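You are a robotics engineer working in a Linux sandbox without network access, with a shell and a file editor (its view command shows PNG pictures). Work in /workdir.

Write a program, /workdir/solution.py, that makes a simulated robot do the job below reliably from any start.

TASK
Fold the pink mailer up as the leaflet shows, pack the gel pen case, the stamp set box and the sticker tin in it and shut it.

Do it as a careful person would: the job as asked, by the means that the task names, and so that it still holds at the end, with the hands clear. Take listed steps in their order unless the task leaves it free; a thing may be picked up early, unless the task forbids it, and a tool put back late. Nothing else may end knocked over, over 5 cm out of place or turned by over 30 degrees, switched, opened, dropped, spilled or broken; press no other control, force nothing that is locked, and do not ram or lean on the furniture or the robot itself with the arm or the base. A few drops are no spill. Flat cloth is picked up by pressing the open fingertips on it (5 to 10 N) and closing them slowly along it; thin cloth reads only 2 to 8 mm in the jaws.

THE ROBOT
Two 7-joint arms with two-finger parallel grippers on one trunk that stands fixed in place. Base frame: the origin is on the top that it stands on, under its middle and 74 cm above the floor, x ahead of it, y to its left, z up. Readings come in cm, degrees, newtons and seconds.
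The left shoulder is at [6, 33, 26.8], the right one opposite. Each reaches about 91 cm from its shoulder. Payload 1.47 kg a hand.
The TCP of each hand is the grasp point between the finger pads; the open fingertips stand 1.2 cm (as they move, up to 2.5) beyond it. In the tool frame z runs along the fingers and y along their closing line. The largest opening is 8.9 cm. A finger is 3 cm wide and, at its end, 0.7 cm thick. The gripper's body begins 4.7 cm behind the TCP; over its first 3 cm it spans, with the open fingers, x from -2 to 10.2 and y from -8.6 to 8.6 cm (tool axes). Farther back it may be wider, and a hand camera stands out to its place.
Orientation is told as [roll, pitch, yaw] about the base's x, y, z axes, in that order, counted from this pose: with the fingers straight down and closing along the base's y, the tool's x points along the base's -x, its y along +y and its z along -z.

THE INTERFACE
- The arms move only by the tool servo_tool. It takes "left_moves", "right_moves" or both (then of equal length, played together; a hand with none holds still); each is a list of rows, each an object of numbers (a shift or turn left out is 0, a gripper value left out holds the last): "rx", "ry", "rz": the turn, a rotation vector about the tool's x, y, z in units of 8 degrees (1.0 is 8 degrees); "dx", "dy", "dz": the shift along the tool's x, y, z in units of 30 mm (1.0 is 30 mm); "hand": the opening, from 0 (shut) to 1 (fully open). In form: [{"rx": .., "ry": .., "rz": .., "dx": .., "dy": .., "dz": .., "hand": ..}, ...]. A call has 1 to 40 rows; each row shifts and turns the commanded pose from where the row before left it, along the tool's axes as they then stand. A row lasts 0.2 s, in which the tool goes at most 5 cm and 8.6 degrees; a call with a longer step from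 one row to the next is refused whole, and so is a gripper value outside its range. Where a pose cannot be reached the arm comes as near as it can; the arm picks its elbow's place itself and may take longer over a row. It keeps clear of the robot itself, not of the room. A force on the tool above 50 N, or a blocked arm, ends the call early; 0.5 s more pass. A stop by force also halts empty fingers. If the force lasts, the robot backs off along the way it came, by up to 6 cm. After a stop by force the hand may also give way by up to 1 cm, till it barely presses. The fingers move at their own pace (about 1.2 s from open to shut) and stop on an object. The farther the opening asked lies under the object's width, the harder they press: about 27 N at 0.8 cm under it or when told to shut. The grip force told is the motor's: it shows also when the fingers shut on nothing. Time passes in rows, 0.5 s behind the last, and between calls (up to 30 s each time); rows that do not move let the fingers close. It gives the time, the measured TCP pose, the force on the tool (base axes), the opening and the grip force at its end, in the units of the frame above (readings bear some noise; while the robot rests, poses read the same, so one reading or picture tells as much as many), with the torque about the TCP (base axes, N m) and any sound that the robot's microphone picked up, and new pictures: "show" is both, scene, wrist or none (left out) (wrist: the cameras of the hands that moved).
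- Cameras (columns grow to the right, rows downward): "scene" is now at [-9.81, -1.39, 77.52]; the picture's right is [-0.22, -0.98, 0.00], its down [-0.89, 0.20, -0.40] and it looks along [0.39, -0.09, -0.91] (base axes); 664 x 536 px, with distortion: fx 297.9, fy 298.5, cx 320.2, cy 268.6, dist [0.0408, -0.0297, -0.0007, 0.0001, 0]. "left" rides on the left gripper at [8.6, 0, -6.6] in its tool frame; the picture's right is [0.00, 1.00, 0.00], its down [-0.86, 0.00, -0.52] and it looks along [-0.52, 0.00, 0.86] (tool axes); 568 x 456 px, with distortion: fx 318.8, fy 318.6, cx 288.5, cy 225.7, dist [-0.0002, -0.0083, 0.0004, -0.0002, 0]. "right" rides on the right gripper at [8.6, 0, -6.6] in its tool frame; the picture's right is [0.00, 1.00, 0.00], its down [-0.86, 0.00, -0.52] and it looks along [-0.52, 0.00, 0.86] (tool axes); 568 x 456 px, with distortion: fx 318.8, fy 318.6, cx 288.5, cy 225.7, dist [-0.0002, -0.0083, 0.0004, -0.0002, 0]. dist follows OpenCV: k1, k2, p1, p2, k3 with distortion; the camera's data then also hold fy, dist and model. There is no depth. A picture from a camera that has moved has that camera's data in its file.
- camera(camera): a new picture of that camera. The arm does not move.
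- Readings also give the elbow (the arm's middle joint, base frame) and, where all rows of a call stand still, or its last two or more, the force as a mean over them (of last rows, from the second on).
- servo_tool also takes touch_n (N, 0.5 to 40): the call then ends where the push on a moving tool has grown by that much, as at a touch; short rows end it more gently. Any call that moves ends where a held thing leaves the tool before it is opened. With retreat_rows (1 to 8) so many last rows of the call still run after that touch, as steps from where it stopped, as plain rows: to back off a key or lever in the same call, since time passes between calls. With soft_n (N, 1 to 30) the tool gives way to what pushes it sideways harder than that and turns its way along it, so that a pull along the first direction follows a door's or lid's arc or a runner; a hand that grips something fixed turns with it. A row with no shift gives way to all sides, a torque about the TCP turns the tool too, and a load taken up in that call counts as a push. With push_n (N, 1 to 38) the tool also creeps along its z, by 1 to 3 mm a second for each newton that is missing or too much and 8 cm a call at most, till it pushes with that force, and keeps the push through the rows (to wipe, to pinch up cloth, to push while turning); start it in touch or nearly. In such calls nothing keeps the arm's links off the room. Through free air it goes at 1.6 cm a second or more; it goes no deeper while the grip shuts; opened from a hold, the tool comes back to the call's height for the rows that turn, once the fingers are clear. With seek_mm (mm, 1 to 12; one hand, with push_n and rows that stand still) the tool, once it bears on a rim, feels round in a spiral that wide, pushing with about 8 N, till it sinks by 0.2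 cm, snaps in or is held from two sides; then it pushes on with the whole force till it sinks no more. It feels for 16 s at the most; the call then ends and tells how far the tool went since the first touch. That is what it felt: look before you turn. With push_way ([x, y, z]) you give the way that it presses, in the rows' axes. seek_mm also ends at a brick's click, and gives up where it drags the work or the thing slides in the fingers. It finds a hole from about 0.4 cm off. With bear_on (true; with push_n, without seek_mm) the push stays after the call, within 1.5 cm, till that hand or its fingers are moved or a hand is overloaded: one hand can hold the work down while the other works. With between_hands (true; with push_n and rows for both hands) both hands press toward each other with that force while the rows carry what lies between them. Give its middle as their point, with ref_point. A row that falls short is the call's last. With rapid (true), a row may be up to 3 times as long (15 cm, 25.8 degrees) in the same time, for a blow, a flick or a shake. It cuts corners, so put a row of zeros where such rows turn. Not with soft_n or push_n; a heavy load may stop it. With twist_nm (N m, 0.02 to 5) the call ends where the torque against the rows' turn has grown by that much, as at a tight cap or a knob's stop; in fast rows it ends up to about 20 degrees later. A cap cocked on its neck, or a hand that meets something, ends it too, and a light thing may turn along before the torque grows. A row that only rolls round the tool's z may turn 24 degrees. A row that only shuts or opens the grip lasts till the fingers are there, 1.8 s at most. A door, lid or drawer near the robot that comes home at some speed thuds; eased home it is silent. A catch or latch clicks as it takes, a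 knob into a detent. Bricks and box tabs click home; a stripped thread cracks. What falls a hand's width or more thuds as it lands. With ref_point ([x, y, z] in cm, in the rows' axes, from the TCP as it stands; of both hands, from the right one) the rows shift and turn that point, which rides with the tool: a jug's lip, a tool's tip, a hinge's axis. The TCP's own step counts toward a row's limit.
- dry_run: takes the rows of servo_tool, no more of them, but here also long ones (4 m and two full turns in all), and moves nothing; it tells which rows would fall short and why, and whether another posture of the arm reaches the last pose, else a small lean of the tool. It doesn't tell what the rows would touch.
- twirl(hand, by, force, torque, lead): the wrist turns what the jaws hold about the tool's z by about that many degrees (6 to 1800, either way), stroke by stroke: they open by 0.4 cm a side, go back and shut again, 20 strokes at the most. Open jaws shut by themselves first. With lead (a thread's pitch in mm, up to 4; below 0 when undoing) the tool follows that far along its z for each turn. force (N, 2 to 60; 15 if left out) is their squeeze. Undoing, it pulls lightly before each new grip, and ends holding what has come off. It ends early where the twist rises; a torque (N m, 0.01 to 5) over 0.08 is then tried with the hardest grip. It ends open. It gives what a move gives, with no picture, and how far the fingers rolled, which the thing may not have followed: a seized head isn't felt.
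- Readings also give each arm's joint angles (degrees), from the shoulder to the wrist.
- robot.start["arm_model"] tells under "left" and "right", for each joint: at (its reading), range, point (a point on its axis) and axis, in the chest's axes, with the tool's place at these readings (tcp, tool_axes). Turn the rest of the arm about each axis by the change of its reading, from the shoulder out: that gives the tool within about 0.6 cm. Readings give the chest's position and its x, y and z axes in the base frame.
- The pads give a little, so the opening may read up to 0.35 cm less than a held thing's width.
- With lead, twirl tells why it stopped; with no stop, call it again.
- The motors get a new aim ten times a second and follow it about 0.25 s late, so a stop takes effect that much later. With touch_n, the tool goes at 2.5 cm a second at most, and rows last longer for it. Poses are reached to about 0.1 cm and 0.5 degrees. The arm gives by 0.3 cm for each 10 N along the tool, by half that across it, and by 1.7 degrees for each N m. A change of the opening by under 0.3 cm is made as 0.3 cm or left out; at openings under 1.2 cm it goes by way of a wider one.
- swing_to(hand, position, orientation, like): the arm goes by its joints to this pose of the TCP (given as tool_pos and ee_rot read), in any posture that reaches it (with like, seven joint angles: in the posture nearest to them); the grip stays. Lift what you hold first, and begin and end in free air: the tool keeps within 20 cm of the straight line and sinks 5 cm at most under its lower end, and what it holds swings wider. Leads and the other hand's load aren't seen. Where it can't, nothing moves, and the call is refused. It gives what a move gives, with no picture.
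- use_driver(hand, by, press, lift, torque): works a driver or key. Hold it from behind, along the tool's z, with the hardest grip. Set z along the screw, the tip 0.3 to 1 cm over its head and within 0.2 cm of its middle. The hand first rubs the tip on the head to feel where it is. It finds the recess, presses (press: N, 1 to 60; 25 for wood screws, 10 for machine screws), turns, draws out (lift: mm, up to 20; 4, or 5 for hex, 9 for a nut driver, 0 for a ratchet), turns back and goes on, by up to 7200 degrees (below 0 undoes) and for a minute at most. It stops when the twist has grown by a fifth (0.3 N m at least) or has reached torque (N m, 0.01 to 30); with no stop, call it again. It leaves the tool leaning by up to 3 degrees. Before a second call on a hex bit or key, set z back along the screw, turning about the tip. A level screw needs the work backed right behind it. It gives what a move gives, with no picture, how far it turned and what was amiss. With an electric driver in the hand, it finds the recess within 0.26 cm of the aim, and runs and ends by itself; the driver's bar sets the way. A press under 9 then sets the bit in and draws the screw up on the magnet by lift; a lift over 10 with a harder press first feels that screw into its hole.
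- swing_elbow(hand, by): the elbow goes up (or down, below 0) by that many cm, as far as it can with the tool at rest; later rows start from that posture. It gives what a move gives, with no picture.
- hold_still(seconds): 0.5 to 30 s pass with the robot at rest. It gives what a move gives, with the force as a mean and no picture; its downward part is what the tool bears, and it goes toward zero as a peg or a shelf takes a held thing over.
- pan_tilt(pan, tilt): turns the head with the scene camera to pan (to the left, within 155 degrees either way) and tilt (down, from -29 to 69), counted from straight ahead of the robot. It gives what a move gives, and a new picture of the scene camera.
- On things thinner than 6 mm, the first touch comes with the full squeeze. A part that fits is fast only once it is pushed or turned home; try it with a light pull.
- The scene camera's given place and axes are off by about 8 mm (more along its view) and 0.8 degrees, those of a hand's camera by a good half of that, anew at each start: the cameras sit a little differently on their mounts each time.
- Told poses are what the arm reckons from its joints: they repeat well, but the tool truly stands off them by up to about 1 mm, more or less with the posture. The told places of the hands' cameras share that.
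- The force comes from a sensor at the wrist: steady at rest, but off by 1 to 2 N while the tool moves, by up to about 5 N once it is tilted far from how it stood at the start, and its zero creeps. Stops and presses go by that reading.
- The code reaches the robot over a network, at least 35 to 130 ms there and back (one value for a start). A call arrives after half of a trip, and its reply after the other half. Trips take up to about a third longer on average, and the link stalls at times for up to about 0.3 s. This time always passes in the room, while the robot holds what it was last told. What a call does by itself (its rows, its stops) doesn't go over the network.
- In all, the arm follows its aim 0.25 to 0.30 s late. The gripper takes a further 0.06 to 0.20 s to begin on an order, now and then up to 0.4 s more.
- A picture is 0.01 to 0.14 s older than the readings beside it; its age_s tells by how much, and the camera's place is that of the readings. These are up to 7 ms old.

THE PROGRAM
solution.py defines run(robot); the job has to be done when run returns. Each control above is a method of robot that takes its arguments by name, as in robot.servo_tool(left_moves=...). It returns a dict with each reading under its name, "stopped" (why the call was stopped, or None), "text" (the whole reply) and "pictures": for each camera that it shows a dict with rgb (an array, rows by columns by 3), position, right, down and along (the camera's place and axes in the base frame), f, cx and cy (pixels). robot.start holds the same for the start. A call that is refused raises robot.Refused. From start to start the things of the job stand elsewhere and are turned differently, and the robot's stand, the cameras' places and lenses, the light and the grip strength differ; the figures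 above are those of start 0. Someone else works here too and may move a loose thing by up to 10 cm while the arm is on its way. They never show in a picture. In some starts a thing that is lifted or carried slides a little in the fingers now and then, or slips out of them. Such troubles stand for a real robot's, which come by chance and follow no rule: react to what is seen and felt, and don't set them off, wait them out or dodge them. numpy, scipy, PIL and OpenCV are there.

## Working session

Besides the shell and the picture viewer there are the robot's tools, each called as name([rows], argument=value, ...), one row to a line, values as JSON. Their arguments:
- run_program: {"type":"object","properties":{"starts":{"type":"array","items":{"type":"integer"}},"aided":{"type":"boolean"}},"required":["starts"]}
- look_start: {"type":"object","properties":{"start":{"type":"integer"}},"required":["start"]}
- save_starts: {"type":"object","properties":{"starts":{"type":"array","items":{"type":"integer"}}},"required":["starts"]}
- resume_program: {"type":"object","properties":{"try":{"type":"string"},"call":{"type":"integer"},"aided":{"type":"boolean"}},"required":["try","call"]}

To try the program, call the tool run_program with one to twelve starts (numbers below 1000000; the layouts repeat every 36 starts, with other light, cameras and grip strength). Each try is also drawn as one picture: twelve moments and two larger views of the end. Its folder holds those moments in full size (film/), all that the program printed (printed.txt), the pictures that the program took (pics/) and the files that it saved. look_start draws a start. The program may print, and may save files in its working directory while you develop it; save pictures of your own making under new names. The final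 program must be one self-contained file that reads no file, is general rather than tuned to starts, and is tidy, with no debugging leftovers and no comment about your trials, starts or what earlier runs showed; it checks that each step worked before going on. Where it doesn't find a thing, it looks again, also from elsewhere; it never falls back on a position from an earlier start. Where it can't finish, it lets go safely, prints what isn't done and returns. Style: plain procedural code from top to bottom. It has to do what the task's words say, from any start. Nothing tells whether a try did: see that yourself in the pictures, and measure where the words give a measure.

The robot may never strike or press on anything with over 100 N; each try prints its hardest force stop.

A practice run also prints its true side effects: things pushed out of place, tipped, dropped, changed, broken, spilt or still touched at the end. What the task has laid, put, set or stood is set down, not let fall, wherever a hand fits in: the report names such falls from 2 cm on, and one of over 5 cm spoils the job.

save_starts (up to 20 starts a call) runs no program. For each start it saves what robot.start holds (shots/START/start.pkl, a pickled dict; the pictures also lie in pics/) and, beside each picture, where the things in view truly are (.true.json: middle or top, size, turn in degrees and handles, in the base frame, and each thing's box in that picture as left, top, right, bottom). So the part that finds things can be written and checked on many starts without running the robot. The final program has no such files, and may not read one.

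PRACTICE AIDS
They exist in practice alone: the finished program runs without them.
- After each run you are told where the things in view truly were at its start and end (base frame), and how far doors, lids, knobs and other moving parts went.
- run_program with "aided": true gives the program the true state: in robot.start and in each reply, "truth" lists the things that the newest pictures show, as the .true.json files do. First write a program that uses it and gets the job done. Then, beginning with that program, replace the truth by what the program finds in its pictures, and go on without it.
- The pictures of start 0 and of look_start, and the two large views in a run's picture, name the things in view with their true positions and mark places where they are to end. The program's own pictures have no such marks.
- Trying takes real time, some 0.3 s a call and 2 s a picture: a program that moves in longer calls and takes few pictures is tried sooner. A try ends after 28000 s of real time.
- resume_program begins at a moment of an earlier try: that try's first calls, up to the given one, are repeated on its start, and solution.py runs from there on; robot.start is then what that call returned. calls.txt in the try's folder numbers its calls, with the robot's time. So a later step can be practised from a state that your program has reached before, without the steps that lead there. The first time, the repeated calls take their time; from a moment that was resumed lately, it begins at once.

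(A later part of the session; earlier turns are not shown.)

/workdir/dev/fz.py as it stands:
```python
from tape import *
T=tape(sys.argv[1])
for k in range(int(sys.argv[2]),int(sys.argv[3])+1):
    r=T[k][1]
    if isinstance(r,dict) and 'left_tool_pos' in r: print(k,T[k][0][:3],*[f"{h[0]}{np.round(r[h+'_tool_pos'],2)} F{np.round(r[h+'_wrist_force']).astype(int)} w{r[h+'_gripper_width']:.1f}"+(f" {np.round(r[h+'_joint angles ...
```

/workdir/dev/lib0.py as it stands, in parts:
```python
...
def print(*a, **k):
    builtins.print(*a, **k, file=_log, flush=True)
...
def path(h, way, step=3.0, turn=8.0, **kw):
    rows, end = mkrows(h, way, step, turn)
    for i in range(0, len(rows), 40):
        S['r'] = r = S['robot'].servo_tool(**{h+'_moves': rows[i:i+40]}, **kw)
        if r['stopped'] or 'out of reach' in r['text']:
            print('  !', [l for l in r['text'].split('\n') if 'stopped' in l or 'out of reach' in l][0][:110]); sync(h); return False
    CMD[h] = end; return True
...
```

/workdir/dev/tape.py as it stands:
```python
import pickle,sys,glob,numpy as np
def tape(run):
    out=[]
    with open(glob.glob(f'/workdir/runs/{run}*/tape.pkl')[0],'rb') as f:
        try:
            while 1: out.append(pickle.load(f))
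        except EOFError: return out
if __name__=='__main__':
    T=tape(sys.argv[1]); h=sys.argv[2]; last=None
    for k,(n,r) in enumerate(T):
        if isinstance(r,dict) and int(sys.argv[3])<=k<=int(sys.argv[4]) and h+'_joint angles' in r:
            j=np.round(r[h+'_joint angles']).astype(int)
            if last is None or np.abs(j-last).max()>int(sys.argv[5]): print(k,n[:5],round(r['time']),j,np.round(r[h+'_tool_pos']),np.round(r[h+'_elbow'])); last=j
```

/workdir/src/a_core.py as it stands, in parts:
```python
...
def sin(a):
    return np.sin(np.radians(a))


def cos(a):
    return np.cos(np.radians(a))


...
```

```bash
cd /workdir/dev; cat > q14.py <<'EOF'
import sys,re,glob,os
from tape import *
for run in sorted(glob.glob('../runs/11[01]_*')):
    name=os.path.basename(run)
    log=open(run+'/log.txt').read().splitlines()
    T=tape(name)
    for i,l in enumerate(log):
        m=re.match(r'\[\d+s c(\d+)\] == raise_front (\w+)',l)
        if m: h=m.group(2)
        m=re.match(r'\[\d+s c(\d+)\]   on table (\w+)',l)
        if not m: continue
        c=int(m.group(1))
        ks=[k for k in range(c-5,c+5) if isinstance(T[k][1],dict) and h+'_tool_pos' in T[k][1] and T[k][1][h+'_tool_pos'][2]<2.0]
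        t0=np.array(T[ks[0]][1][h+'_ft_torque']); yaw=np.radians(T[ks[0]][1][h+'_ee_rot'][2]); 
        ax=np.array([np.cos(yaw),np.sin(yaw),0])*(1 if h=='right' else -1)
        print(name[-3:],m.group(2)[0],round(np.degrees(yaw)),' '.join(f"{'*' if k==c else ''}{T[k][1][h+'_tool_pos'][2]:.2f}:{T[k][1][h+'_wrist_force'][2]:.1f}/{(T[k][1][h+'_ft_torque']-t0)@ax:+.2f}" for k in ks))
EOF
python3 q14.py; python3 fz.py 111_start479 66 82 right | cut -c1-170
```

```text
447 T 77 1.70:-0.2/+0.00 1.63:-0.2/+0.02 1.53:-0.1/+0.02 1.48:1.5/-0.10 *1.41:4.5/-0.24 1.41:4.2/-0.32 1.40:4.1/-0.28
457 F 94 1.69:0.5/+0.00 1.62:0.1/+0.04 1.43:0.0/+0.01 1.33:0.4/+0.04 *1.30:1.8/+0.11 1.50:0.3/+0.03 1.59:-0.2/+0.00 1.80:-0.1/-0.05
463 T 60 1.70:0.4/+0.00 1.62:0.3/+0.00 1.54:0.4/-0.00 *1.46:3.0/-0.19 1.45:1.3/-0.15 1.42:1.0/-0.19
464 F 89 1.65:-0.4/+0.00 1.54:0.1/-0.01 1.45:-0.3/+0.00 1.38:-0.2/-0.02 *1.24:1.8/+0.13 1.43:-0.2/-0.01 1.61:-0.1/-0.04 1.77:-0.5/-0.05
465 T 54 1.73:-0.1/+0.00 1.61:-0.5/-0.02 1.53:-0.3/-0.01 1.46:2.1/-0.10 *1.40:3.7/-0.22 1.39:7.3/-0.36 1.38:7.0/-0.30
466 T 66 1.70:0.4/+0.00 1.62:0.5/-0.01 1.54:0.2/-0.04 1.49:2.6/-0.12 *1.43:3.8/-0.19 1.42:6.9/-0.39 1.40:6.2/-0.46
467 T 105 1.69:0.1/+0.00 1.62:0.1/+0.01 1.51:0.0/+0.02 1.46:2.2/-0.06 *1.41:3.4/-0.15 1.40:6.2/-0.36 1.38:8.0/-0.27
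468 T 125 1.75:0.4/+0.00 1.65:0.2/+0.02 1.47:0.2/+0.02 1.44:2.5/-0.08 *1.38:3.5/-0.13 1.36:6.1/-0.32 1.35:7.3/-0.30
469 T 84 1.76:-0.4/+0.00 1.64:0.1/+0.04 1.47:0.9/-0.04 1.45:1.9/-0.09 *1.39:3.0/-0.11 1.37:5.3/-0.28 1.35:5.4/-0.24
470 T 125 1.67:0.5/+0.00 1.58:0.5/+0.00 1.52:1.1/+0.03 *1.46:3.2/-0.16 1.48:3.0/-0.18 1.46:2.5/-0.22
472 T 94 1.67:0.3/+0.00 1.55:-0.1/-0.02 1.50:0.6/-0.05 *1.43:2.9/-0.15 1.40:2.2/-0.23 1.39:2.0/-0.18
473 T 112 1.64:0.2/+0.00 1.61:0.2/+0.01 1.51:0.7/-0.01 *1.46:3.3/-0.13 1.43:6.1/-0.30 1.43:3.8/-0.19
476 T 73 1.69:0.0/+0.00 1.64:-0.2/-0.03 1.54:-0.2/+0.02 1.48:2.2/-0.09 *1.44:4.3/-0.17 1.41:7.0/-0.36 1.39:6.3/-0.30
477 F 97 1.63:0.0/+0.00 1.57:0.2/+0.00 1.48:0.2/+0.01 1.31:0.5/+0.02 *1.30:1.6/+0.08 1.50:0.0/-0.00 1.70:3.3/-0.13 1.74:2.8/-0.13
477 F 96 1.66:0.1/+0.00 1.62:0.1/+0.01 1.43:0.2/-0.01 1.35:0.4/-0.03 *1.26:2.1/+0.05 1.37:0.3/-0.04 1.61:0.5/-0.04 1.69:1.1/-0.07
478 T 56 1.73:0.3/+0.00 1.63:0.2/+0.00 1.49:0.2/-0.02 *1.44:2.9/-0.14 1.40:6.4/-0.36 1.38:6.4/-0.41
479 F 39 1.75:0.3/+0.00 1.63:0.1/-0.00 1.52:0.2/+0.00 1.37:0.0/-0.02 *1.28:1.4/+0.10 1.49:0.3/-0.02 1.51:0.7/-0.03 1.54:0.3/-0.00
479 F 39 1.79:0.4/+0.00 1.64:0.1/-0.01 1.52:0.4/+0.01 1.33:0.1/+0.03 *1.26:2.3/+0.09 1.45:0.0/+0.00 1.46:0.8/-0.05 1.50:0.8/-0.06
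479 F 40 1.78:0.1/+0.00 1.63:0.2/-0.01 1.56:0.0/+0.00 1.36:0.1/+0.01 *1.30:1.7/+0.07 1.47:-0.1/+0.01 1.57:0.4/+0.00 1.51:1.1/-0.07
479 F 40 1.77:-0.1/+0.00 1.66:0.1/-0.00 1.47:-0.1/-0.02 1.38:0.2/-0.04 *1.26:3.3/+0.13 1.48:0.2/-0.02 1.47:0.6/-0.06 1.52:1.0/-0.07
479 T 40 1.77:-0.4/+0.00 1.63:-0.2/+0.01 1.54:-0.3/-0.02 1.36:-0.3/-0.01 *1.27:0.8/+0.03 1.18:1.0/-0.06 1.10:9.8/+0.28
480 T 56 1.76:0.1/+0.00 1.63:0.0/+0.03 1.51:0.0/-0.01 1.48:1.6/-0.08 *1.40:4.1/-0.20 1.39:5.9/-0.36 1.38:5.9/-0.31
481 T 88 1.73:-0.2/+0.00 1.62:-0.3/+0.01 1.51:-0.1/-0.01 1.48:2.0/-0.10 *1.42:3.4/-0.18 1.39:5.1/-0.34 1.39:5.4/-0.22 1.42:-0.3/-0.02 1.41:0.0/-0.03
481 T 87 1.65:0.0/+0.00 1.60:0.1/+0.00 1.53:0.2/+0.01 *1.49:2.8/-0.12 1.41:3.3/-0.25 1.39:3.0/-0.26
482 T -68 1.72:0.0/+0.00 1.62:-0.2/-0.00 1.47:-0.2/+0.00 1.37:0.0/+0.04 *1.29:0.0/+0.03 1.25:1.2/+0.03 1.27:3.0/-0.00
485 T 57 1.70:0.0/+0.00 1.63:0.1/+0.03 1.56:0.1/+0.01 1.45:1.7/+0.00 *1.37:3.1/-0.12 1.35:4.1/-0.16 1.35:3.9/-0.02
487 T 89 1.71:0.2/+0.00 1.67:0.3/+0.05 1.51:0.5/+0.06 1.48:1.2/+0.01 *1.40:2.8/-0.08 1.39:5.0/-0.22 1.38:3.6/-0.21
491 T 128 1.69:0.1/+0.00 1.59:0.1/+0.01 1.51:0.2/+0.03 1.47:2.5/-0.07 *1.40:3.6/-0.13 1.39:7.2/-0.32 1.38:7.3/-0.24
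498 T 56 1.67:0.3/+0.00 1.60:0.0/+0.04 1.42:0.1/+0.03 1.40:1.8/+0.01 *1.36:2.8/-0.09 1.33:5.5/-0.30 1.32:4.5/-0.15
66 ser l[ 32.05 -14.77   2.45] F[-3  4 27] w0.0 r[ 33.43 -29.45  14.49] F[0 0 0] w8.9 [-36 -41  42 158  32  62 120]
67 ser l[ 32.05 -14.76   2.44] F[-2  2 31] w0.0 r[ 33.43 -29.45  14.49] F[0 0 0] w8.9 [-36 -41  42 158  32  62 120]
69 ser l[ 32.05 -14.76   2.44] F[-2  2 31] w0.0 r[ 36.23 -26.56   1.75] F[0 0 0] w8.9 [-64  -2  76 160  12  22 143]
70 ser l[ 32.05 -14.76   2.44] F[-2  1 31] w0.0 r[ 36.26 -26.6    1.63] F[0 0 0] w8.9 [-64  -1  77 160   9  21 145]
71 ser l[ 32.05 -14.76   2.44] F[-2  2 31] w0.0 r[ 36.25 -26.57   1.52] F[0 0 0] w8.9 [-65   0  76 160   7  21 147]
72 ser l[ 32.05 -14.76   2.44] F[-3  2 32] w0.0 r[ 36.24 -26.62   1.37] F[0 0 0] w8.9 [-65   2  76 161   2  21 150]
73 ser l[ 32.05 -14.76   2.44] F[-2  2 31] w0.0 r[ 36.24 -26.63   1.28] F[0 0 1] w8.9 [-65   2  75 160   0  20 151]
74 ser l[ 32.05 -14.76   2.44] F[-2  1 31] w0.0 r[ 36.26 -26.61   1.49] F[0 0 0] w8.9 [-66   0  77 160   6  21 147]
75 ser l[ 32.05 -14.76   2.44] F[-2  2 31] w0.0 r[ 35.65 -25.8    1.51] F[0 0 1] w8.9 [-63  -2  78 161  13  21 144]
76 ser l[ 32.06 -14.76   2.44] F[-2  1 31] w0.0 r[ 35.4  -25.62   1.54] F[ 0 -1  0] w8.9 [-61  -3  77 161  16  21 142]
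77 ser l[ 32.06 -14.77   2.44] F[-2  2 31] w0.0 r[ 34.28 -24.27   5.31] F[ 0 -1  0] w8.9 [-40 -21  63 161  37  36 130]
78 ser l[ 32.06 -14.77   2.44] F[-2  2 31] w0.0 r[ 28.52 -25.54   5.33] F[0 0 0] w8.9 [-18 -30  30 176  60  41 103]
79 ser l[ 32.06 -14.77   2.44] F[-2  1 31] w0.0 r[ 30.94 -29.03   5.2 ] F[0 0 0] w0.0 [-25 -22  26 171  53  39  98]
80 ser l[ 32.06 -14.77   2.44] F[-2  1 31] w0.0 r[ 30.92 -29.01   5.2 ] F[0 0 0] w0.0 [-25 -22  26 171  53  39  98]
81 ser l[ 31.58 -14.19  11.61] F[ 0 -1  1] w0.0 r[ 30.92 -29.     5.19] F[0 0 0] w0.0 [-25 -22  26 171  53  39  98]
82 ser l[ 31.6  -14.22  11.59] F[ 0 -1  1] w0.0 r[ 30.93 -29.01   5.18] F[0 0 0] w8.9 [-25 -22  26 171  54  39  98]
```

View /workdir/runs/111_start479/film.png

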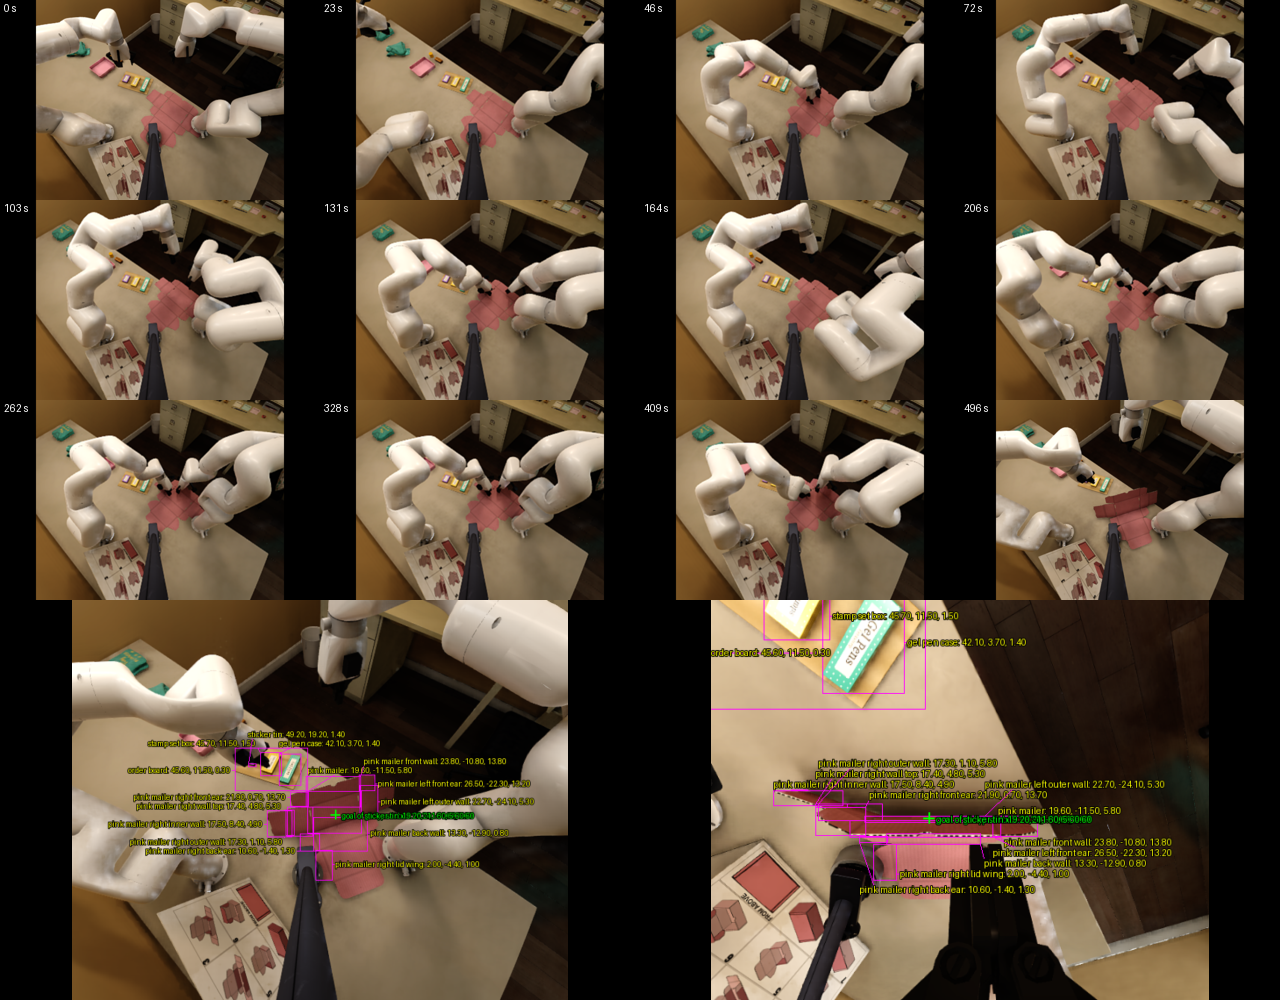

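```bash
cd /workdir/src; wc -l *.py; cat a_core.py b_arm.py
```

```text
  249 a_core.py
  182 b_arm.py
   49 c_blank.py
  253 d_sight.py
  143 e_ways.py
  211 f_plan.py
  835 g_steps.py
 1922 total
"""Folds the pink mailer, packs the gel pen case, the stamp set box and the sticker tin in it and shuts it."""
import re

import numpy as np
import cv2
from scipy import ndimage
from scipy.spatial.transform import Rotation

# Lengths are in cm, angles in degrees, forces in newtons. A pose is a 4 x 4 matrix.
HANDS = ('left', 'right')
SIDE = {'left': 1, 'right': -1}
OTHER = {'left': 'right', 'right': 'left'}
X, Y, Z = np.eye(3)
FULL = 8.88
TOOL_DOWN = np.diag([-1.0, 1.0, -1.0])
STATE = {}


class Trouble(Exception):
    """A step has failed."""


# ---------------------------------------------------------------- geometry

def sin(a):
    return np.sin(np.radians(a))


def cos(a):
    return np.cos(np.radians(a))


def unit(v):
    return np.asarray(v, float) / np.linalg.norm(v)


def turn(axis, angle):
    return Rotation.from_rotvec(np.radians(angle) * np.asarray(axis, float)).as_matrix()


def pose(position, axes=np.eye(3)):
    T = np.eye(4)
    T[:3, :3] = axes
    T[:3, 3] = position
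    return T


def shift(x=0.0, y=0.0, z=0.0):
    return pose([x, y, z])


def about(point, axis, angle):
    """The turn about an axis through a point."""
    R = turn(axis, angle)
    return pose(np.asarray(point, float) - R @ point, R)


def flat_pose(x, y, yaw, z=0.0):
    return pose([x, y, z], turn(Z, yaw))


def yaw_of(T):
    return np.degrees(np.arctan2(T[1, 0], T[0, 0]))


def apply(T, points):
    return np.asarray(points, float) @ T[:3, :3].T + T[:3, 3]


def carried(frames, points):
    """Points as they lie in each of many frames."""
    return np.einsum('nij,kj->nki', frames[:, :3, :3], np.asarray(points, float)) + frames[:, None, :3, 3]


def inverse(T):
    return pose(-T[:3, :3].T @ T[:3, 3], T[:3, :3].T)


def tool_axes(wrist_side, camera_side):
    """Tool axes with the wrist and the camera towards the given sides of the fingertips."""
    z = -unit(wrist_side)
    x = unit(camera_side - z * np.dot(camera_side, z))
    return np.column_stack([x, np.cross(z, x), z])


def tip_length(width):
    """How far the fingertips stand beyond the TCP at this opening."""
    return np.sqrt(5.5 ** 2 - (width / 2 - 0.9) ** 2) - 3.0


def fingers_at(point, axes, width=0.0, spot=(0.0, 0.0)):
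    """The waypoint (pose, opening) that puts a spot (tool x, y) of the fingertips' plane on a point."""
    return pose(np.asarray(point, float) - axes @ [spot[0], spot[1], tip_length(width)], axes), width


def placed(T, waypoints):
    return [(T @ P, width) for P, width in waypoints]


# ---------------------------------------------------------------- moving

def measured(hand):
    reply = STATE['reply']
    axes = Rotation.from_euler('xyz', reply[hand + '_ee_rot'], degrees=True).as_matrix() @ TOOL_DOWN
    return pose(reply[hand + '_tool_pos'], axes)


def force(hand):
    return np.array(STATE['reply'][hand + '_wrist_force'], float)


def torque(hand):
    return np.array(STATE['reply'][hand + '_ft_torque'], float)


def opening(hand):
    return STATE['reply'][hand + '_gripper_width']


def joints(hand):
    return np.array(STATE['reply'][hand + '_joint angles'], float)


def aim(hand):
    """The waypoint that the hand was last told."""
    return STATE['aim'][hand]


def take_measured_aim(hand):
    STATE['aim'][hand] = measured(hand), STATE['aim'][hand][1]


def split_into_rows(ways, step, swivel):
    """Waypoints for every row, per hand, from the hands' aims along their ways."""
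    last = {hand: aim(hand) for hand in ways}
    rows = {hand: [] for hand in ways}
    for targets in zip(*ways.values()):
        legs = {}
        for hand, (T, width) in zip(ways, targets):
            start = last[hand][0]
            legs[hand] = T[:3, 3] - start[:3, 3], Rotation.from_matrix(start[:3, :3].T @ T[:3, :3]).as_rotvec(), width
        count = int(max(max(1, np.ceil(np.linalg.norm(d) / step - 1e-6), np.ceil(np.degrees(np.linalg.norm(r)) / swivel - 1e-6))
                        for d, r, _ in legs.values()))
        for hand, (d, r, width) in legs.items():
            start, start_width = last[hand]
            for k in np.arange(1, count + 1) / count:
                axes = start[:3, :3] @ Rotation.from_rotvec(k * r).as_matrix()
                rows[hand].append((pose(start[:3, 3] + k * d, axes), start_width + k * (width - start_width)))
            last[hand] = rows[hand][-1]
    return rows


def row_between(a, b):
    step = inverse(a[0]) @ b[0]
    values = np.r_[step[:3, 3] / 3.0, Rotation.from_matrix(step[:3, :3]).as_rotvec(degrees=True) / 8.0]
    row = dict(zip(('dx', 'dy', 'dz', 'rx', 'ry', 'rz'), map(float, values)))
    if abs(a[1] - b[1]) > 1e-6:
        row['hand'] = float(np.clip(b[1] / FULL, 0, 1))
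    return row


def take_reply(reply):
    STATE['reply'] = reply
    STATE['clicks'] += sum(line.count('click') for line in reply['text'].splitlines() if line.startswith('heard'))
    return reply


def move_hands(ways, step=3.0, swivel=8.0, carrying=False, resumes=3, **options):
    """Takes one or both hands along their waypoints. Tells whether they got to the end."""
    rows = split_into_rows(ways, step, swivel)
    count = len(next(iter(rows.values())))
    for first in range(0, count, 40):
        moves = {}
        for hand in rows:
            part = [aim(hand)] + rows[hand][first:first + 40]
            moves[hand + '_moves'] = [row_between(a, b) for a, b in zip(part, part[1:])]
            STATE['aim'][hand] = part[-1]
        reply = take_reply(STATE['robot'].servo_tool(**moves, **options))
        if reply['stopped']:
            note('stopped:', reply['stopped'])
            # A stop drops the aims of both hands. One for card that parts from the fingers does no harm.
            row = re.search(r'row (\d+)', reply['stopped'])
            at = min(first + (int(row.group(1)) if row else 40), count) - 1
            rest = {hand: rows.get(hand, [aim(hand)] * count)[at:] for hand in HANDS}
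            for hand in HANDS:
                STATE['aim'][hand] = measured(hand), rest[hand][0][1]
            if carrying or not resumes or 'left the tool' not in reply['stopped']:
                return False
            return move_hands(rest, step, swivel, resumes=resumes - 1, **options)
        short = [hand for hand in rows if pose_gap(measured(hand), aim(hand)[0]) > 2.5 + 0.1 * np.linalg.norm(force(hand))]
        for hand in short:
            note('short:', hand, round(pose_gap(measured(hand), aim(hand)[0]), 1), joints(hand), [l for l in reply['text'].splitlines() if not l.startswith(('left_', 'right_', 'chest', 'head', 'time', 'truth'))])
            take_measured_aim(hand)
        if short:
            return False
    return True


def pose_gap(A, B):
    """The distance between two poses, a degree counting as 0.2 cm."""
    step = inverse(A) @ B
    return np.linalg.norm(step[:3, 3]) + 0.2 * np.degrees(Rotation.from_matrix(step[:3, :3]).magnitude())


def move(hand, way, step=3.0, swivel=8.0, **options):
    return move_hands({hand: way}, step, swivel, **options)


def nudge(hand, offset, step=3.0, **options):
    T, width = aim(hand)
    return move(hand, [(pose(offset) @ T, width)], step, **options)


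def grip(hand, width):
    """Opens or shuts the fingers and gives the opening that they reach."""
    STATE['aim'][hand] = aim(hand)[0], width
    if take_reply(STATE['robot'].servo_tool(**{hand + '_moves': [{'hand': float(width / FULL)}, {'dx': 0.0}]}))['stopped']:
        note('grip stopped', STATE['reply']['stopped'])
        aims = {h: [aim(h)] * 4 for h in HANDS}
        for h in HANDS:
            take_measured_aim(h)
        move_hands(aims)
    return opening(hand)


def wait(seconds):
    take_reply(STATE['robot'].hold_still(seconds=float(seconds)))


def lag(hand):
    """How far a hand stands above the pose that it was told."""
    return measured(hand)[2, 3] - aim(hand)[0][2, 3]


def press_down(hand, push, give=0.0):
    """Lowers a hand that hovers just over something until it bears on it with this force, or as nearly as the arm's give allows.
    It may yield (cm for each newton) to what pushes it sideways."""
    zero = force(hand)
    nudge(hand, -0.7 * Z, 0.35)
    for _ in range(9):
        felt = force(hand) - zero
        down, aside = np.clip(min((push - felt[2]) / 30, 3.1 - lag(hand)), 0, 0.6), give * felt[:2]
        if down < push / 200 and np.linalg.norm(aside) < 0.12:
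            break
        if not nudge(hand, [*aside, -down], 0.3) and 'blocked' in (STATE['reply']['stopped'] or ''):
            return False
    return force(hand)[2] - zero[2] > 0.6 * push


# ---------------------------------------------------------------- the arms' reach

SHORTEST, UPRIGHT_SHORTEST, LONGEST = 14.5, 11.5, 62.0


def load_arms(start):
    chest = pose(start['chest position'], np.array(start['chest axes']).T)
    STATE['arms'] = {}
    for hand in HANDS:
        model = start['arm_model'][hand]
        axes = np.array([unit(a) for a in model['axis']]) @ chest[:3, :3].T
        cross = np.array([np.cross(np.eye(3), a) for a in axes])
        tool = chest @ pose(model['tcp'], Rotation.from_matrix(np.array(model['tool_axes']).T).as_matrix())
        STATE['arms'][hand] = dict(at=np.array(model['at']), range=np.array(model['range']), axes=axes, cross=cross,
                                   cross2=cross @ cross, points=apply(chest, model['point']), tool=tool)


def forward(hand, angles):
    """The tool's pose and the joints' points and axes at these joint angles."""
    arm = STATE['arms'][hand]
    change = np.radians(angles - arm['at'])[:, None, None]
    turns = np.eye(3) + np.sin(change) * arm['cross'] + (1 - np.cos(change)) * arm['cross2']
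    R, p, points, axes = np.eye(3), np.zeros(3), np.empty((7, 3)), np.empty((7, 3))
    for i in range(7):
        points[i], axes[i] = R @ arm['points'][i] + p, R @ arm['axes'][i]
        R = R @ turns[i]
        p = points[i] - R @ arm['points'][i]
    return pose(p, R) @ arm['tool'], points, axes


def solve_joints(hand, T, angles, rounds=40, settle=0):
    """Joint angles near the given ones that reach a pose, or None. The first `settle` rounds also ease the posture."""
    low, high = (STATE['arms'][hand]['range'] + [4, -4]).T
    for k in range(rounds):
        now, points, axes = forward(hand, angles)
        error = np.r_[T[:3, 3] - now[:3, 3], 25 * cv2.Rodrigues(T[:3, :3] @ now[:3, :3].T)[0].ravel()]
        size = np.linalg.norm(error)
        if size < 0.1 and k >= settle:
            return angles
        J = np.vstack([np.cross(axes, now[:3, 3] - points).T, 25 * axes.T])
        J_inv = J.T @ np.linalg.inv(J @ J.T + 2.0 * np.eye(6))
        change = J_inv @ error * min(1, 12 / (size + 1e-9))
        if k < settle:
            ease = -0.3 * ((2 * angles - low - high) / (high - low)) ** 5 - np.radians(angles) * [0, 0, 0.1, 0, 0.03, 0, 0]
            change += ease - J_inv @ (J @ ease)
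        angles = np.clip(angles + np.degrees(change), low, high)
    return None


def strain(hand, angles):
    low, high = STATE['arms'][hand]['range'].T
    return np.sum(((2 * angles - low - high) / (high - low)) ** 6) + np.radians(angles) ** 2 @ [0, 0, 0.3, 0, 0.05, 0, 0]


def posture_for(hand, T):
    """Easy joint angles for a pose, or None."""
    arm = STATE['arms'][hand]
    wrist = apply(T, [0, 0, -25]) - arm['points'][0]
    bearing = np.degrees(np.arctan2(wrist[1], wrist[0])) * np.sign(arm['axes'][0][2])
    found = []
    for twist, bend in ((0, 70), (70, 70), (-70, 70), (0, -20)):
        for roll in (-100, 100):
            found.append(solve_joints(hand, T, np.array([bearing, 10, 0, 90, twist, bend, roll], float), 60, 35))
    return min((angles for angles in found if angles is not None), key=lambda angles: strain(hand, angles), default=None)


def swing(hand, waypoint):
    """Goes by the joints to a waypoint in free air, in an easy posture."""
    T, width = waypoint
    angles = posture_for(hand, T)
    if angles is None:
        note('no posture', hand, T[:3, 3])
        return False
    orientation = Rotation.from_matrix(T[:3, :3] @ TOOL_DOWN).as_euler('xyz', degrees=True)
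    try:
        take_reply(STATE['robot'].swing_to(hand=hand, position=T[:3, 3].tolist(), orientation=orientation.tolist(), like=angles.tolist()))
    except STATE['robot'].Refused as why:
        note('swing refused', hand, why)
        return False
    if STATE['reply']['stopped'] or pose_gap(measured(hand), T) > 1.0:
        note('swing stopped', STATE['reply']['stopped'])
        take_measured_aim(hand)
        return False
    STATE['aim'][hand] = T, aim(hand)[1]
    return True


def untwist(hand):
    """Where a free arm has wound itself into a strained posture, swings it into an easy one, high over the table."""
    here, now = aim(hand), strain(hand, joints(hand))
    if now < 0.2:
        return
    above = eased(hand, (shift(z=max(40 - here[0][2, 3], 0)) @ here[0], here[1]))
    angles = posture_for(hand, above[0])
    if angles is not None and strain(hand, angles) < 0.8 * now - 0.1:
        note('untwist', hand, joints(hand).round(), angles.round())
        move(hand, [above], 4.5)
        swing(hand, above)
        move(hand, [here], 4.5)


def shoulder(hand):
    return STATE['arms'][hand]['points'][0]


def stretch(hand, T):
    """How far the middle of the wrist is from the shoulder, for one pose of the tool or for many."""
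    z = T[..., :3, 2]
    line = T[..., :3, 3] - 26.9 * z - shoulder(hand)
    along = np.sum(line * z, axis=-1)
    return np.hypot(along, np.linalg.norm(line - along[..., None] * z, axis=-1) - 7.6)


def wrist_roll(hand, T):
    """How far the camera's side is turned from the way that the arm points."""
    out = T[..., :2, 3] - 26.9 * T[..., :2, 2] - shoulder(hand)[:2]
    return (np.degrees(np.arctan2(T[..., 1, 0], T[..., 0, 0]) - np.arctan2(out[..., 1], out[..., 0])) + 180) % 360 - 180


def eased(hand, waypoint):
    """The waypoint, with the wrist leaning towards the shoulder as far as the arm's length asks."""
    T, width = waypoint
    tips = apply(T, [0, 0, tip_length(width)])
    for _ in range(90):
        if stretch(hand, T) <= LONGEST:
            break
        T = about(tips, unit(np.cross(shoulder(hand) - tips, T[:3, 2])), 0.5) @ T
    return T, width


def polar(hand, T, roll):
    """A pose as seen from the shoulder: bearing, distance, height, the camera's roll (near the given one) and the lean."""
    x, y, z = T[:3, 3] - shoulder(hand) * [1, 1, 0]
    bearing = np.degrees(np.arctan2(y, x))
    axis = np.cross(-Z, T[:3, 2])
    lean = axis / np.sinc(np.arccos(np.clip(-T[2, 2], -1, 1)) / np.pi)
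    heading = yaw_of(Rotation.from_rotvec(-lean).as_matrix() @ T[:3, :3])
    return np.array([bearing, np.hypot(x, y), z, roll + (heading - bearing - roll + 180) % 360 - 180, *lean[:2]])


def round_shoulder(hand, start, end, height=0.0):
    """A way between two waypoints that goes round the shoulder, no lower than a height."""
    roll = wrist_roll(hand, start[0])
    if abs(roll) > 120 and pose_gap(start[0], measured(hand)) < 3:
        roll = SIDE[hand] * joints(hand)[6]
    ends = np.array([polar(hand, start[0], roll), polar(hand, end[0], wrist_roll(hand, end[0]))])
    ends[:, 2] = np.maximum(ends[:, 2], height)
    count = 2 + int(np.max(np.abs(ends[1] - ends[0])[:4] / [12, 12, 12, 30]))
    way = []
    for bearing, distance, z, roll, *lean in np.linspace(*ends, count):
        axes = Rotation.from_rotvec([*lean, 0]).as_matrix() @ turn(Z, bearing + roll + 180) @ TOOL_DOWN
        way.append(eased(hand, (pose(shoulder(hand) * [1, 1, 0] + [distance * cos(bearing), distance * sin(bearing), z], axes), end[1])))
    return way + [end] if pose_gap(way[-1][0], end[0]) > 0.1 else way


def travel(hand, waypoint, height=0.0, step=4.5, carrying=False):
    """Takes a hand through free air to a waypoint, no lower than a height on the way."""
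    way = round_shoulder(hand, aim(hand), waypoint, height)
    if move(hand, way, step, 8.4, carrying=carrying):
        return True
    above = max(way[-2:], key=lambda w: w[0][2, 3]) if height else waypoint
    return not STATE['reply']['stopped'] and swing(hand, above) and move(hand, [waypoint], step, carrying=carrying)


def hand_balls(width):
    """Balls (middle in the tool's frame, radius) that cover a hand and its wrist."""
    tip = tip_length(width)
    fingers = [(x, s * (width / 2 + y), tip - z, r) for s in (1, -1)
               for x, y, z, r in ((0.8, 0.3, 0.7, 1.0), (-0.8, 0.3, 0.7, 1.0), (0, 0.6, 2.2, 1.7), (0, 1.0, 4.2, 1.8), (0, 2.6, 6.3, 2.0))]
    return np.array(fingers + [(0, 0, -6.5, 2.8), (0, 4.5, -7.5, 2.4), (0, -4.5, -7.5, 2.4), (8.8, 0, -6.8, 3.0), (6, 0, -10, 3.0),
                               (-3.5, 0, -10.6, 3.0), (0, 0, -11.5, 5.0), (0, 0, -17, 4.8), (0, 0, -22, 4.8), (0, 0, -27, 5.2)])


def robot_balls(hand):
    """Balls in the base frame that cover an arm as it stands."""
    balls = hand_balls(opening(hand))
    _, points, _ = forward(hand, joints(hand))
    chain = [points[0] * [1, 1, 0], points[0], points[3], points[5], points[6]]
    links = [np.r_[p, 6.5] for a, b in zip(chain, chain[1:]) for p in np.linspace(a, b, 8)]
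    return np.vstack([np.c_[apply(measured(hand), balls[:, :3]), balls[:, 3]], links])
```

```bash
cd /workdir/src; cat f_plan.py
```

```text
# ---------------------------------------------------------------- choosing where to work

COLUMNS = np.array([(6.0, 33.0, 6.3), (6.0, -33.0, 6.3), (-7.0, 0.0, 5.5)])
COARSE_HAND = np.array([(0, 0, 1.2, 1.6), (0, 3, -6.5, 3.2), (0, -3, -6.5, 3.2), (8.8, 0, -6.8, 3.0), (0, 0, -13, 5.5), (0, 0, -25, 5.2)])
STEPS = np.array([1.5, 1.5, 6.0])
# For each stage: the panels that lie flat, and how far forward the floor needs the table under it.
FLAT, WALLED, FORMED = ('floor', 'outer', 'inner', 'back', 'wing', 'tuck'), ('floor', 'outer', 'inner'), ('floor',)
BORNE = {FLAT: 0.0, WALLED: 3.5, FORMED: 4.5}


def inside_table(dark):
    """How far each spot is inside the table's edges. They are square to each other, and the dark floor shows beyond them."""
    cells = plane(MAP_CORNER, MAP_SIZE, 1.0, 0.0)[..., :2]

    def edge(angle, floor):
        out = cells @ [cos(angle), sin(angle)]
        steps = np.correlate(np.histogram(out[floor], np.arange(0.5, 120))[0], np.repeat([-1, 1], 4))
        return steps.max(), np.argmax(steps) + 4.0 - out

    longest = max(range(360), key=lambda angle: edge(angle, dark)[0])
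    inside = np.full(dark.shape, 100.0)
    for angle in longest + np.arange(0, 360, 90):
        step, gap = edge(angle, dark & (inside > 1))
        if step > 50:
            inside = np.minimum(inside, gap)
    return inside


def map_room(pictures, B):
    """Notes how far each spot of the table is from its edge and from the low and the tall things on it."""
    seen, pink, dark, table = (layer > 0.5 for layer in map_layers(pictures))
    cells = plane(MAP_CORNER, MAP_SIZE, 1.0, 0.0)
    blank = np.zeros(seen.shape, np.uint8)
    for corners in BLANK_OUTLINES:
        cv2.fillPoly(blank, [np.round(apply(B, [(*p, 0) for p in corners])[:, 1::-1] - MAP_CORNER[::-1]).astype(np.int32)], 1)
    STATE['room'] = {'table': inside_table(dark & (cells[..., 0] > -5))}
    things = (STATE['room']['table'] > 1) & seen & ~table & ~dark & ~ndimage.binary_dilation(blank, iterations=3)
    things = ndimage.binary_opening(things, np.ones((2, 2)))
    low = np.min([np.linalg.norm(cells - I[:3, 3], axis=-1) for I in STATE['items'].values()], 0) < 12
    for name, mask in (('low', things & low), ('tall', things & ~low)):
        mask[0, 0] = True
        mask = ndimage.binary_fill_holes(ndimage.binary_closing(mask, iterations=2) | mask)
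        STATE['room'][name] = ndimage.distance_transform_edt(~mask) - ndimage.distance_transform_edt(mask)


def room(name, points):
    cells = (points[..., :2] - MAP_CORNER).reshape(-1, 2).T
    return ndimage.map_coordinates(STATE['room'][name], cells, order=1, mode='nearest').reshape(points.shape[:-1])


def column_gap(points):
    return np.min([np.hypot(points[..., 0] - x, points[..., 1] - y) - radius for x, y, radius in COLUMNS], 0)


def leeway(hand, frames, way, shortest=SHORTEST):
    """For each frame, the least room (cm) that the arm has along a way: to its limits, the robot and the things around."""
    least = np.full(len(frames), np.inf)
    radii = COARSE_HAND[:, 3]
    for T, _ in way:
        poses = frames @ T
        length, balls = stretch(hand, poses), carried(poses, COARSE_HAND[:, :3])
        gaps = [column_gap(balls) - radii - 3] + [np.hypot(np.maximum(room(name, balls), 0), np.maximum(balls[..., 2] - top, 0)) - radii + 1.5
                                                   for name, top in (('low', 1.5), ('tall', 8))]
        apart = np.min(np.linalg.norm((balls - shoulder(OTHER[hand]))[..., :2], axis=-1) - 9.7 - 1.6 * radii, 1)
        least = np.min([least, apart, LONGEST + 1 - length, length - shortest, (174 - np.abs(wrist_roll(hand, poses))) / 5, *np.min(gaps, 2)], 0)
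    return least


def worry(gap, wanted=3.0):
    return np.maximum(wanted - gap, 0) ** 2 + 25 * np.maximum(-gap, 0)


def unease(hand, frames, way, shortest=SHORTEST):
    return worry(leeway(hand, frames, sided(hand, way), shortest))


def lying_points(names):
    """Points round the edges of those panels whose names hold one of these words."""
    numbers = [number for number, name in enumerate(PANELS) if any(word in name for word in names)]
    return RIM_POINTS[np.isin(RIM_PANEL, numbers), 0][::6]


def item_gap(points):
    return np.min([np.linalg.norm(np.maximum(np.abs(apply(inverse(I), points)[..., :2]) - np.array(ITEMS[name][0][:2]) / 2, 0), axis=-1)
                   for name, I in STATE['items'].items()], 0)


def crowding(frames, names):
    """How badly these panels, lying flat, would run into things, or the floor over the table's edge.
    For a toll, the side walls alone may lie over the rim of the items' board."""
    points = carried(frames, lying_points(names))
    corners = carried(frames, [(x, y, 0) for x in (-HALF_DEPTH, BORNE[names]) for y in (-HALF_WIDTH, HALF_WIDTH)])
    low, tall = room('low', points).min(1), room('tall', points).min(1)
    cost = worry(np.minimum(low, tall) - 0.5, 2.0)
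    if names == WALLED:
        cost = np.minimum(cost, 6 + worry(np.min([low + 4.5, item_gap(points).min(1), tall], 0) - 0.5, 2.0))
    return 2 * cost + worry(room('table', corners).min(1), 2.0)


def lifting_choices():
    """Props on the floor for the helping hand, each with the place, nearly in line, where the leading hand pushes on the front edge."""
    return [(prop([-2.9, y, CARD], turn(Z, back) @ leaning(lean)), 3.5 - y)
            for lean in (35, 48) for y in (4.5, 8.0, 1.0) for back in (30, 5, 55)]


def tipping_choices():
    """Props on the back wall for the helping hand, well to the side of the leading hand."""
    return [prop([-10.5, max(y, 8 - STATE['pinch']), CARD], turn(Z, back) @ leaning(lean, -Y))
            for lean, back, y in ((40, 45, 5), (48, 30, 6), (48, 12, 7.5))]


def lifting_unease(lead, frames):
    leading = {y: unease(lead, frames, [pad(13, y, 0, 3), lifting_way(y)[0], *lifting_way(y)[-3::2]], UPRIGHT_SHORTEST) for y in (2.5, -1.0, -4.5)}
    return np.array([unease(OTHER[lead], frames, [spot]) + leading[y] + 0.2 * k for k, (spot, y) in enumerate(lifting_choices())])


def tipping_unease(lead, frames):
    way = [(tipped(angle) @ front_pinch(STATE['pinch'])[0], 0) for angle in (0, 90, 138)]
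    swept = column_gap(carried(frames, lying_points(('tuck', 'wing', 'back ear', 'inner')))).min(1)
    return (np.array([unease(OTHER[lead], frames, [spot]) + k for k, spot in enumerate(tipping_choices())])
            + unease(lead, frames, way, UPRIGHT_SHORTEST) + worry(swept - 0.5, 2.0))


def walls_unease(lead, frames):
    both = ear_way(1, 90, 3)[::6] + TO_BACK_EAR[-1:] + ear_way(-1, 80, 1.5)[::6] + [UNDER_SIDE[1], SIDE_UP[-1], SIDE_OVER[-1]]
    return (unease(lead, frames, both + RIGHTING_BACK[:2] + [front_pinch(STATE['pinch'])])
            + unease(OTHER[lead], frames, both + [front_pinch(), bending_way()[-1]]))


def grasp_leeway(hand, frames):
    """For each grasp and each frame of an item, the room that the arm has, less a toll for the less plain grasps."""
    return np.array([leeway(hand, frames, [(shift(z=z) @ G @ shift(z=-2), 0) for z in (3, 12)]) - 0.7 * (k // 2) for k, G in enumerate(GRASPS)])


def closing_unease(lead, frames):
    wing = [wing_way(-20)[0][k] for k in (1, 2, -1)]
    total = unease(lead, frames, wing + [front_pinch(2), *behind_lid(-20), TUCK_BEND[2], LID_HOME[-1]])
    total += unease(OTHER[lead], frames, wing + [on_rim(9.1, RIM)])
    putting = {hand: grasp_leeway(hand, frames @ flat_pose(0, 0, 90)).reshape(-1, 2, len(frames)).max(1) for hand in HANDS}
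    for I in STATE['items'].values():
        taking = {hand: grasp_leeway(hand, I[None]).reshape(-1, 2, 1).max(1) for hand in HANDS}
        total += worry(np.max([np.minimum(taking[hand], putting[hand]) for hand in HANDS], (0, 1))) / 2
        x, y, _ = np.einsum('nji,nj->in', frames[:, :3, :3], I[:3, 3] - frames[:, :3, 3])
        total += worry(np.hypot(np.maximum(np.abs(x + 3) - 8.5, 0), np.maximum(np.abs(y) - 14.2, 0)) - 7, 5.0) / 3
    return total


def grid_round(B, turns=11):
    """Poses of the mailer round its present one."""
    offsets = np.stack(np.meshgrid(*[np.arange(-n, n + 1) for n in (16, 22, turns)], indexing='ij'), -1)
    spots = offsets * STEPS + [B[0, 3], B[1, 3], yaw_of(B)]
    frames = np.tile(np.eye(4), (spots.size // 3, 1, 1))
    frames[:, :2, 3] = spots.reshape(-1, 3)[:, :2]
    frames[:, :3, :3] = Rotation.from_euler('z', spots.reshape(-1, 3)[:, 2:], degrees=True).as_matrix()
    return spots, frames


def cheapest_path(spots, toll, cost):
    """The poses from the grid's middle to where the cost, with the tolls on the way there, is least."""
    toll, cost = toll.reshape(spots.shape[:3]), cost.reshape(spots.shape[:3])
    start = tuple(np.array(toll.shape) // 2)
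    strides = 0.1 * np.linalg.norm(np.indices((3, 3, 3)) - 1, axis=0)
    total = np.full(toll.shape, 1e9)
    total[start] = 0.0
    for _ in range(60):
        total = np.minimum(total, ndimage.grey_erosion(total, structure=-strides, mode='nearest') + toll)
    cell = np.unravel_index(np.argmin(total + cost + 2 * (total > 0)), total.shape)
    STATE['planned'] = round(total[cell], 1), round(cost[cell], 1)  # dev
    path = [spots[cell]]
    padded = np.pad(total, 1, constant_values=1e9)
    while cell != start:
        near = padded[tuple(slice(c, c + 3) for c in cell)] + strides
        near[1, 1, 1] = 1e9
        cell = tuple(np.array(cell) + np.unravel_index(np.argmin(near), near.shape) - 1)
        path.append(spots[cell])
    path = np.array(path[::-1])
    path[1:-1] = (path[:-2] + path[1:-1] + path[2:]) / 3
    return [flat_pose(*spot) for spot in path[1:]]


def plan_slide(lead, lying):
    """Where to slide the mailer by its front wall for the next stage, with an eye on the later ones."""
    spots, frames = grid_round(STATE['box'])
    crowded = crowding(frames, lying)
    cost = closing_unease(lead, frames)
    if lying != FORMED:
        cost = 0.2 * np.minimum(cost, 30) + walls_unease(lead, frames)
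    if lying == FLAT:
        cost = 0.2 * np.minimum(cost, 30) + tipping_unease(lead, frames).min(0)
    x, y, yaw = spots.reshape(-1, 3).T
    askew = (yaw / 25) ** 2 + (np.maximum(33 - x, 0) / 5) ** 2 + (np.maximum(np.abs(y) - 30, 0) / 12) ** 2
    pinch = front_pinch(STATE['pinch'], angle=LIFTED if lying == FLAT else 90)
    return cheapest_path(spots, 0.05 * (crowded + unease(lead, frames, [pinch], UPRIGHT_SHORTEST)), cost + crowded + askew)


def starting_unease(lead, frames):
    return lifting_unease(lead, frames).min(0) + unease(OTHER[lead], frames, LOOKOUT) / 8 + 6 * (SIDE[lead] * frames[:, 1, 3] < 0)


def dragging_leeway(hand, spot):
    """The room that an arm has with its fingertips on a spot of the floor; more than is needed hardly counts."""
    gap = leeway(hand, STATE['box'][None], sided(hand, [spot]))[0]
    return min(gap, 4) + 0.01 * gap - 0.3 * (spot is not ON_FLOOR[0])


def plan_drag(hand, spot):
    """Where to drag the flat blank so that both hands get at it. Dragging does not turn it."""
    spots, frames = grid_round(STATE['box'], 0)
    crowded = crowding(frames, FLAT)
    cost = np.min([starting_unease(lead, frames) for lead in HANDS], 0)
    return cheapest_path(spots, 0.1 * (crowded + unease(hand, frames, [spot])), cost + crowded)
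```

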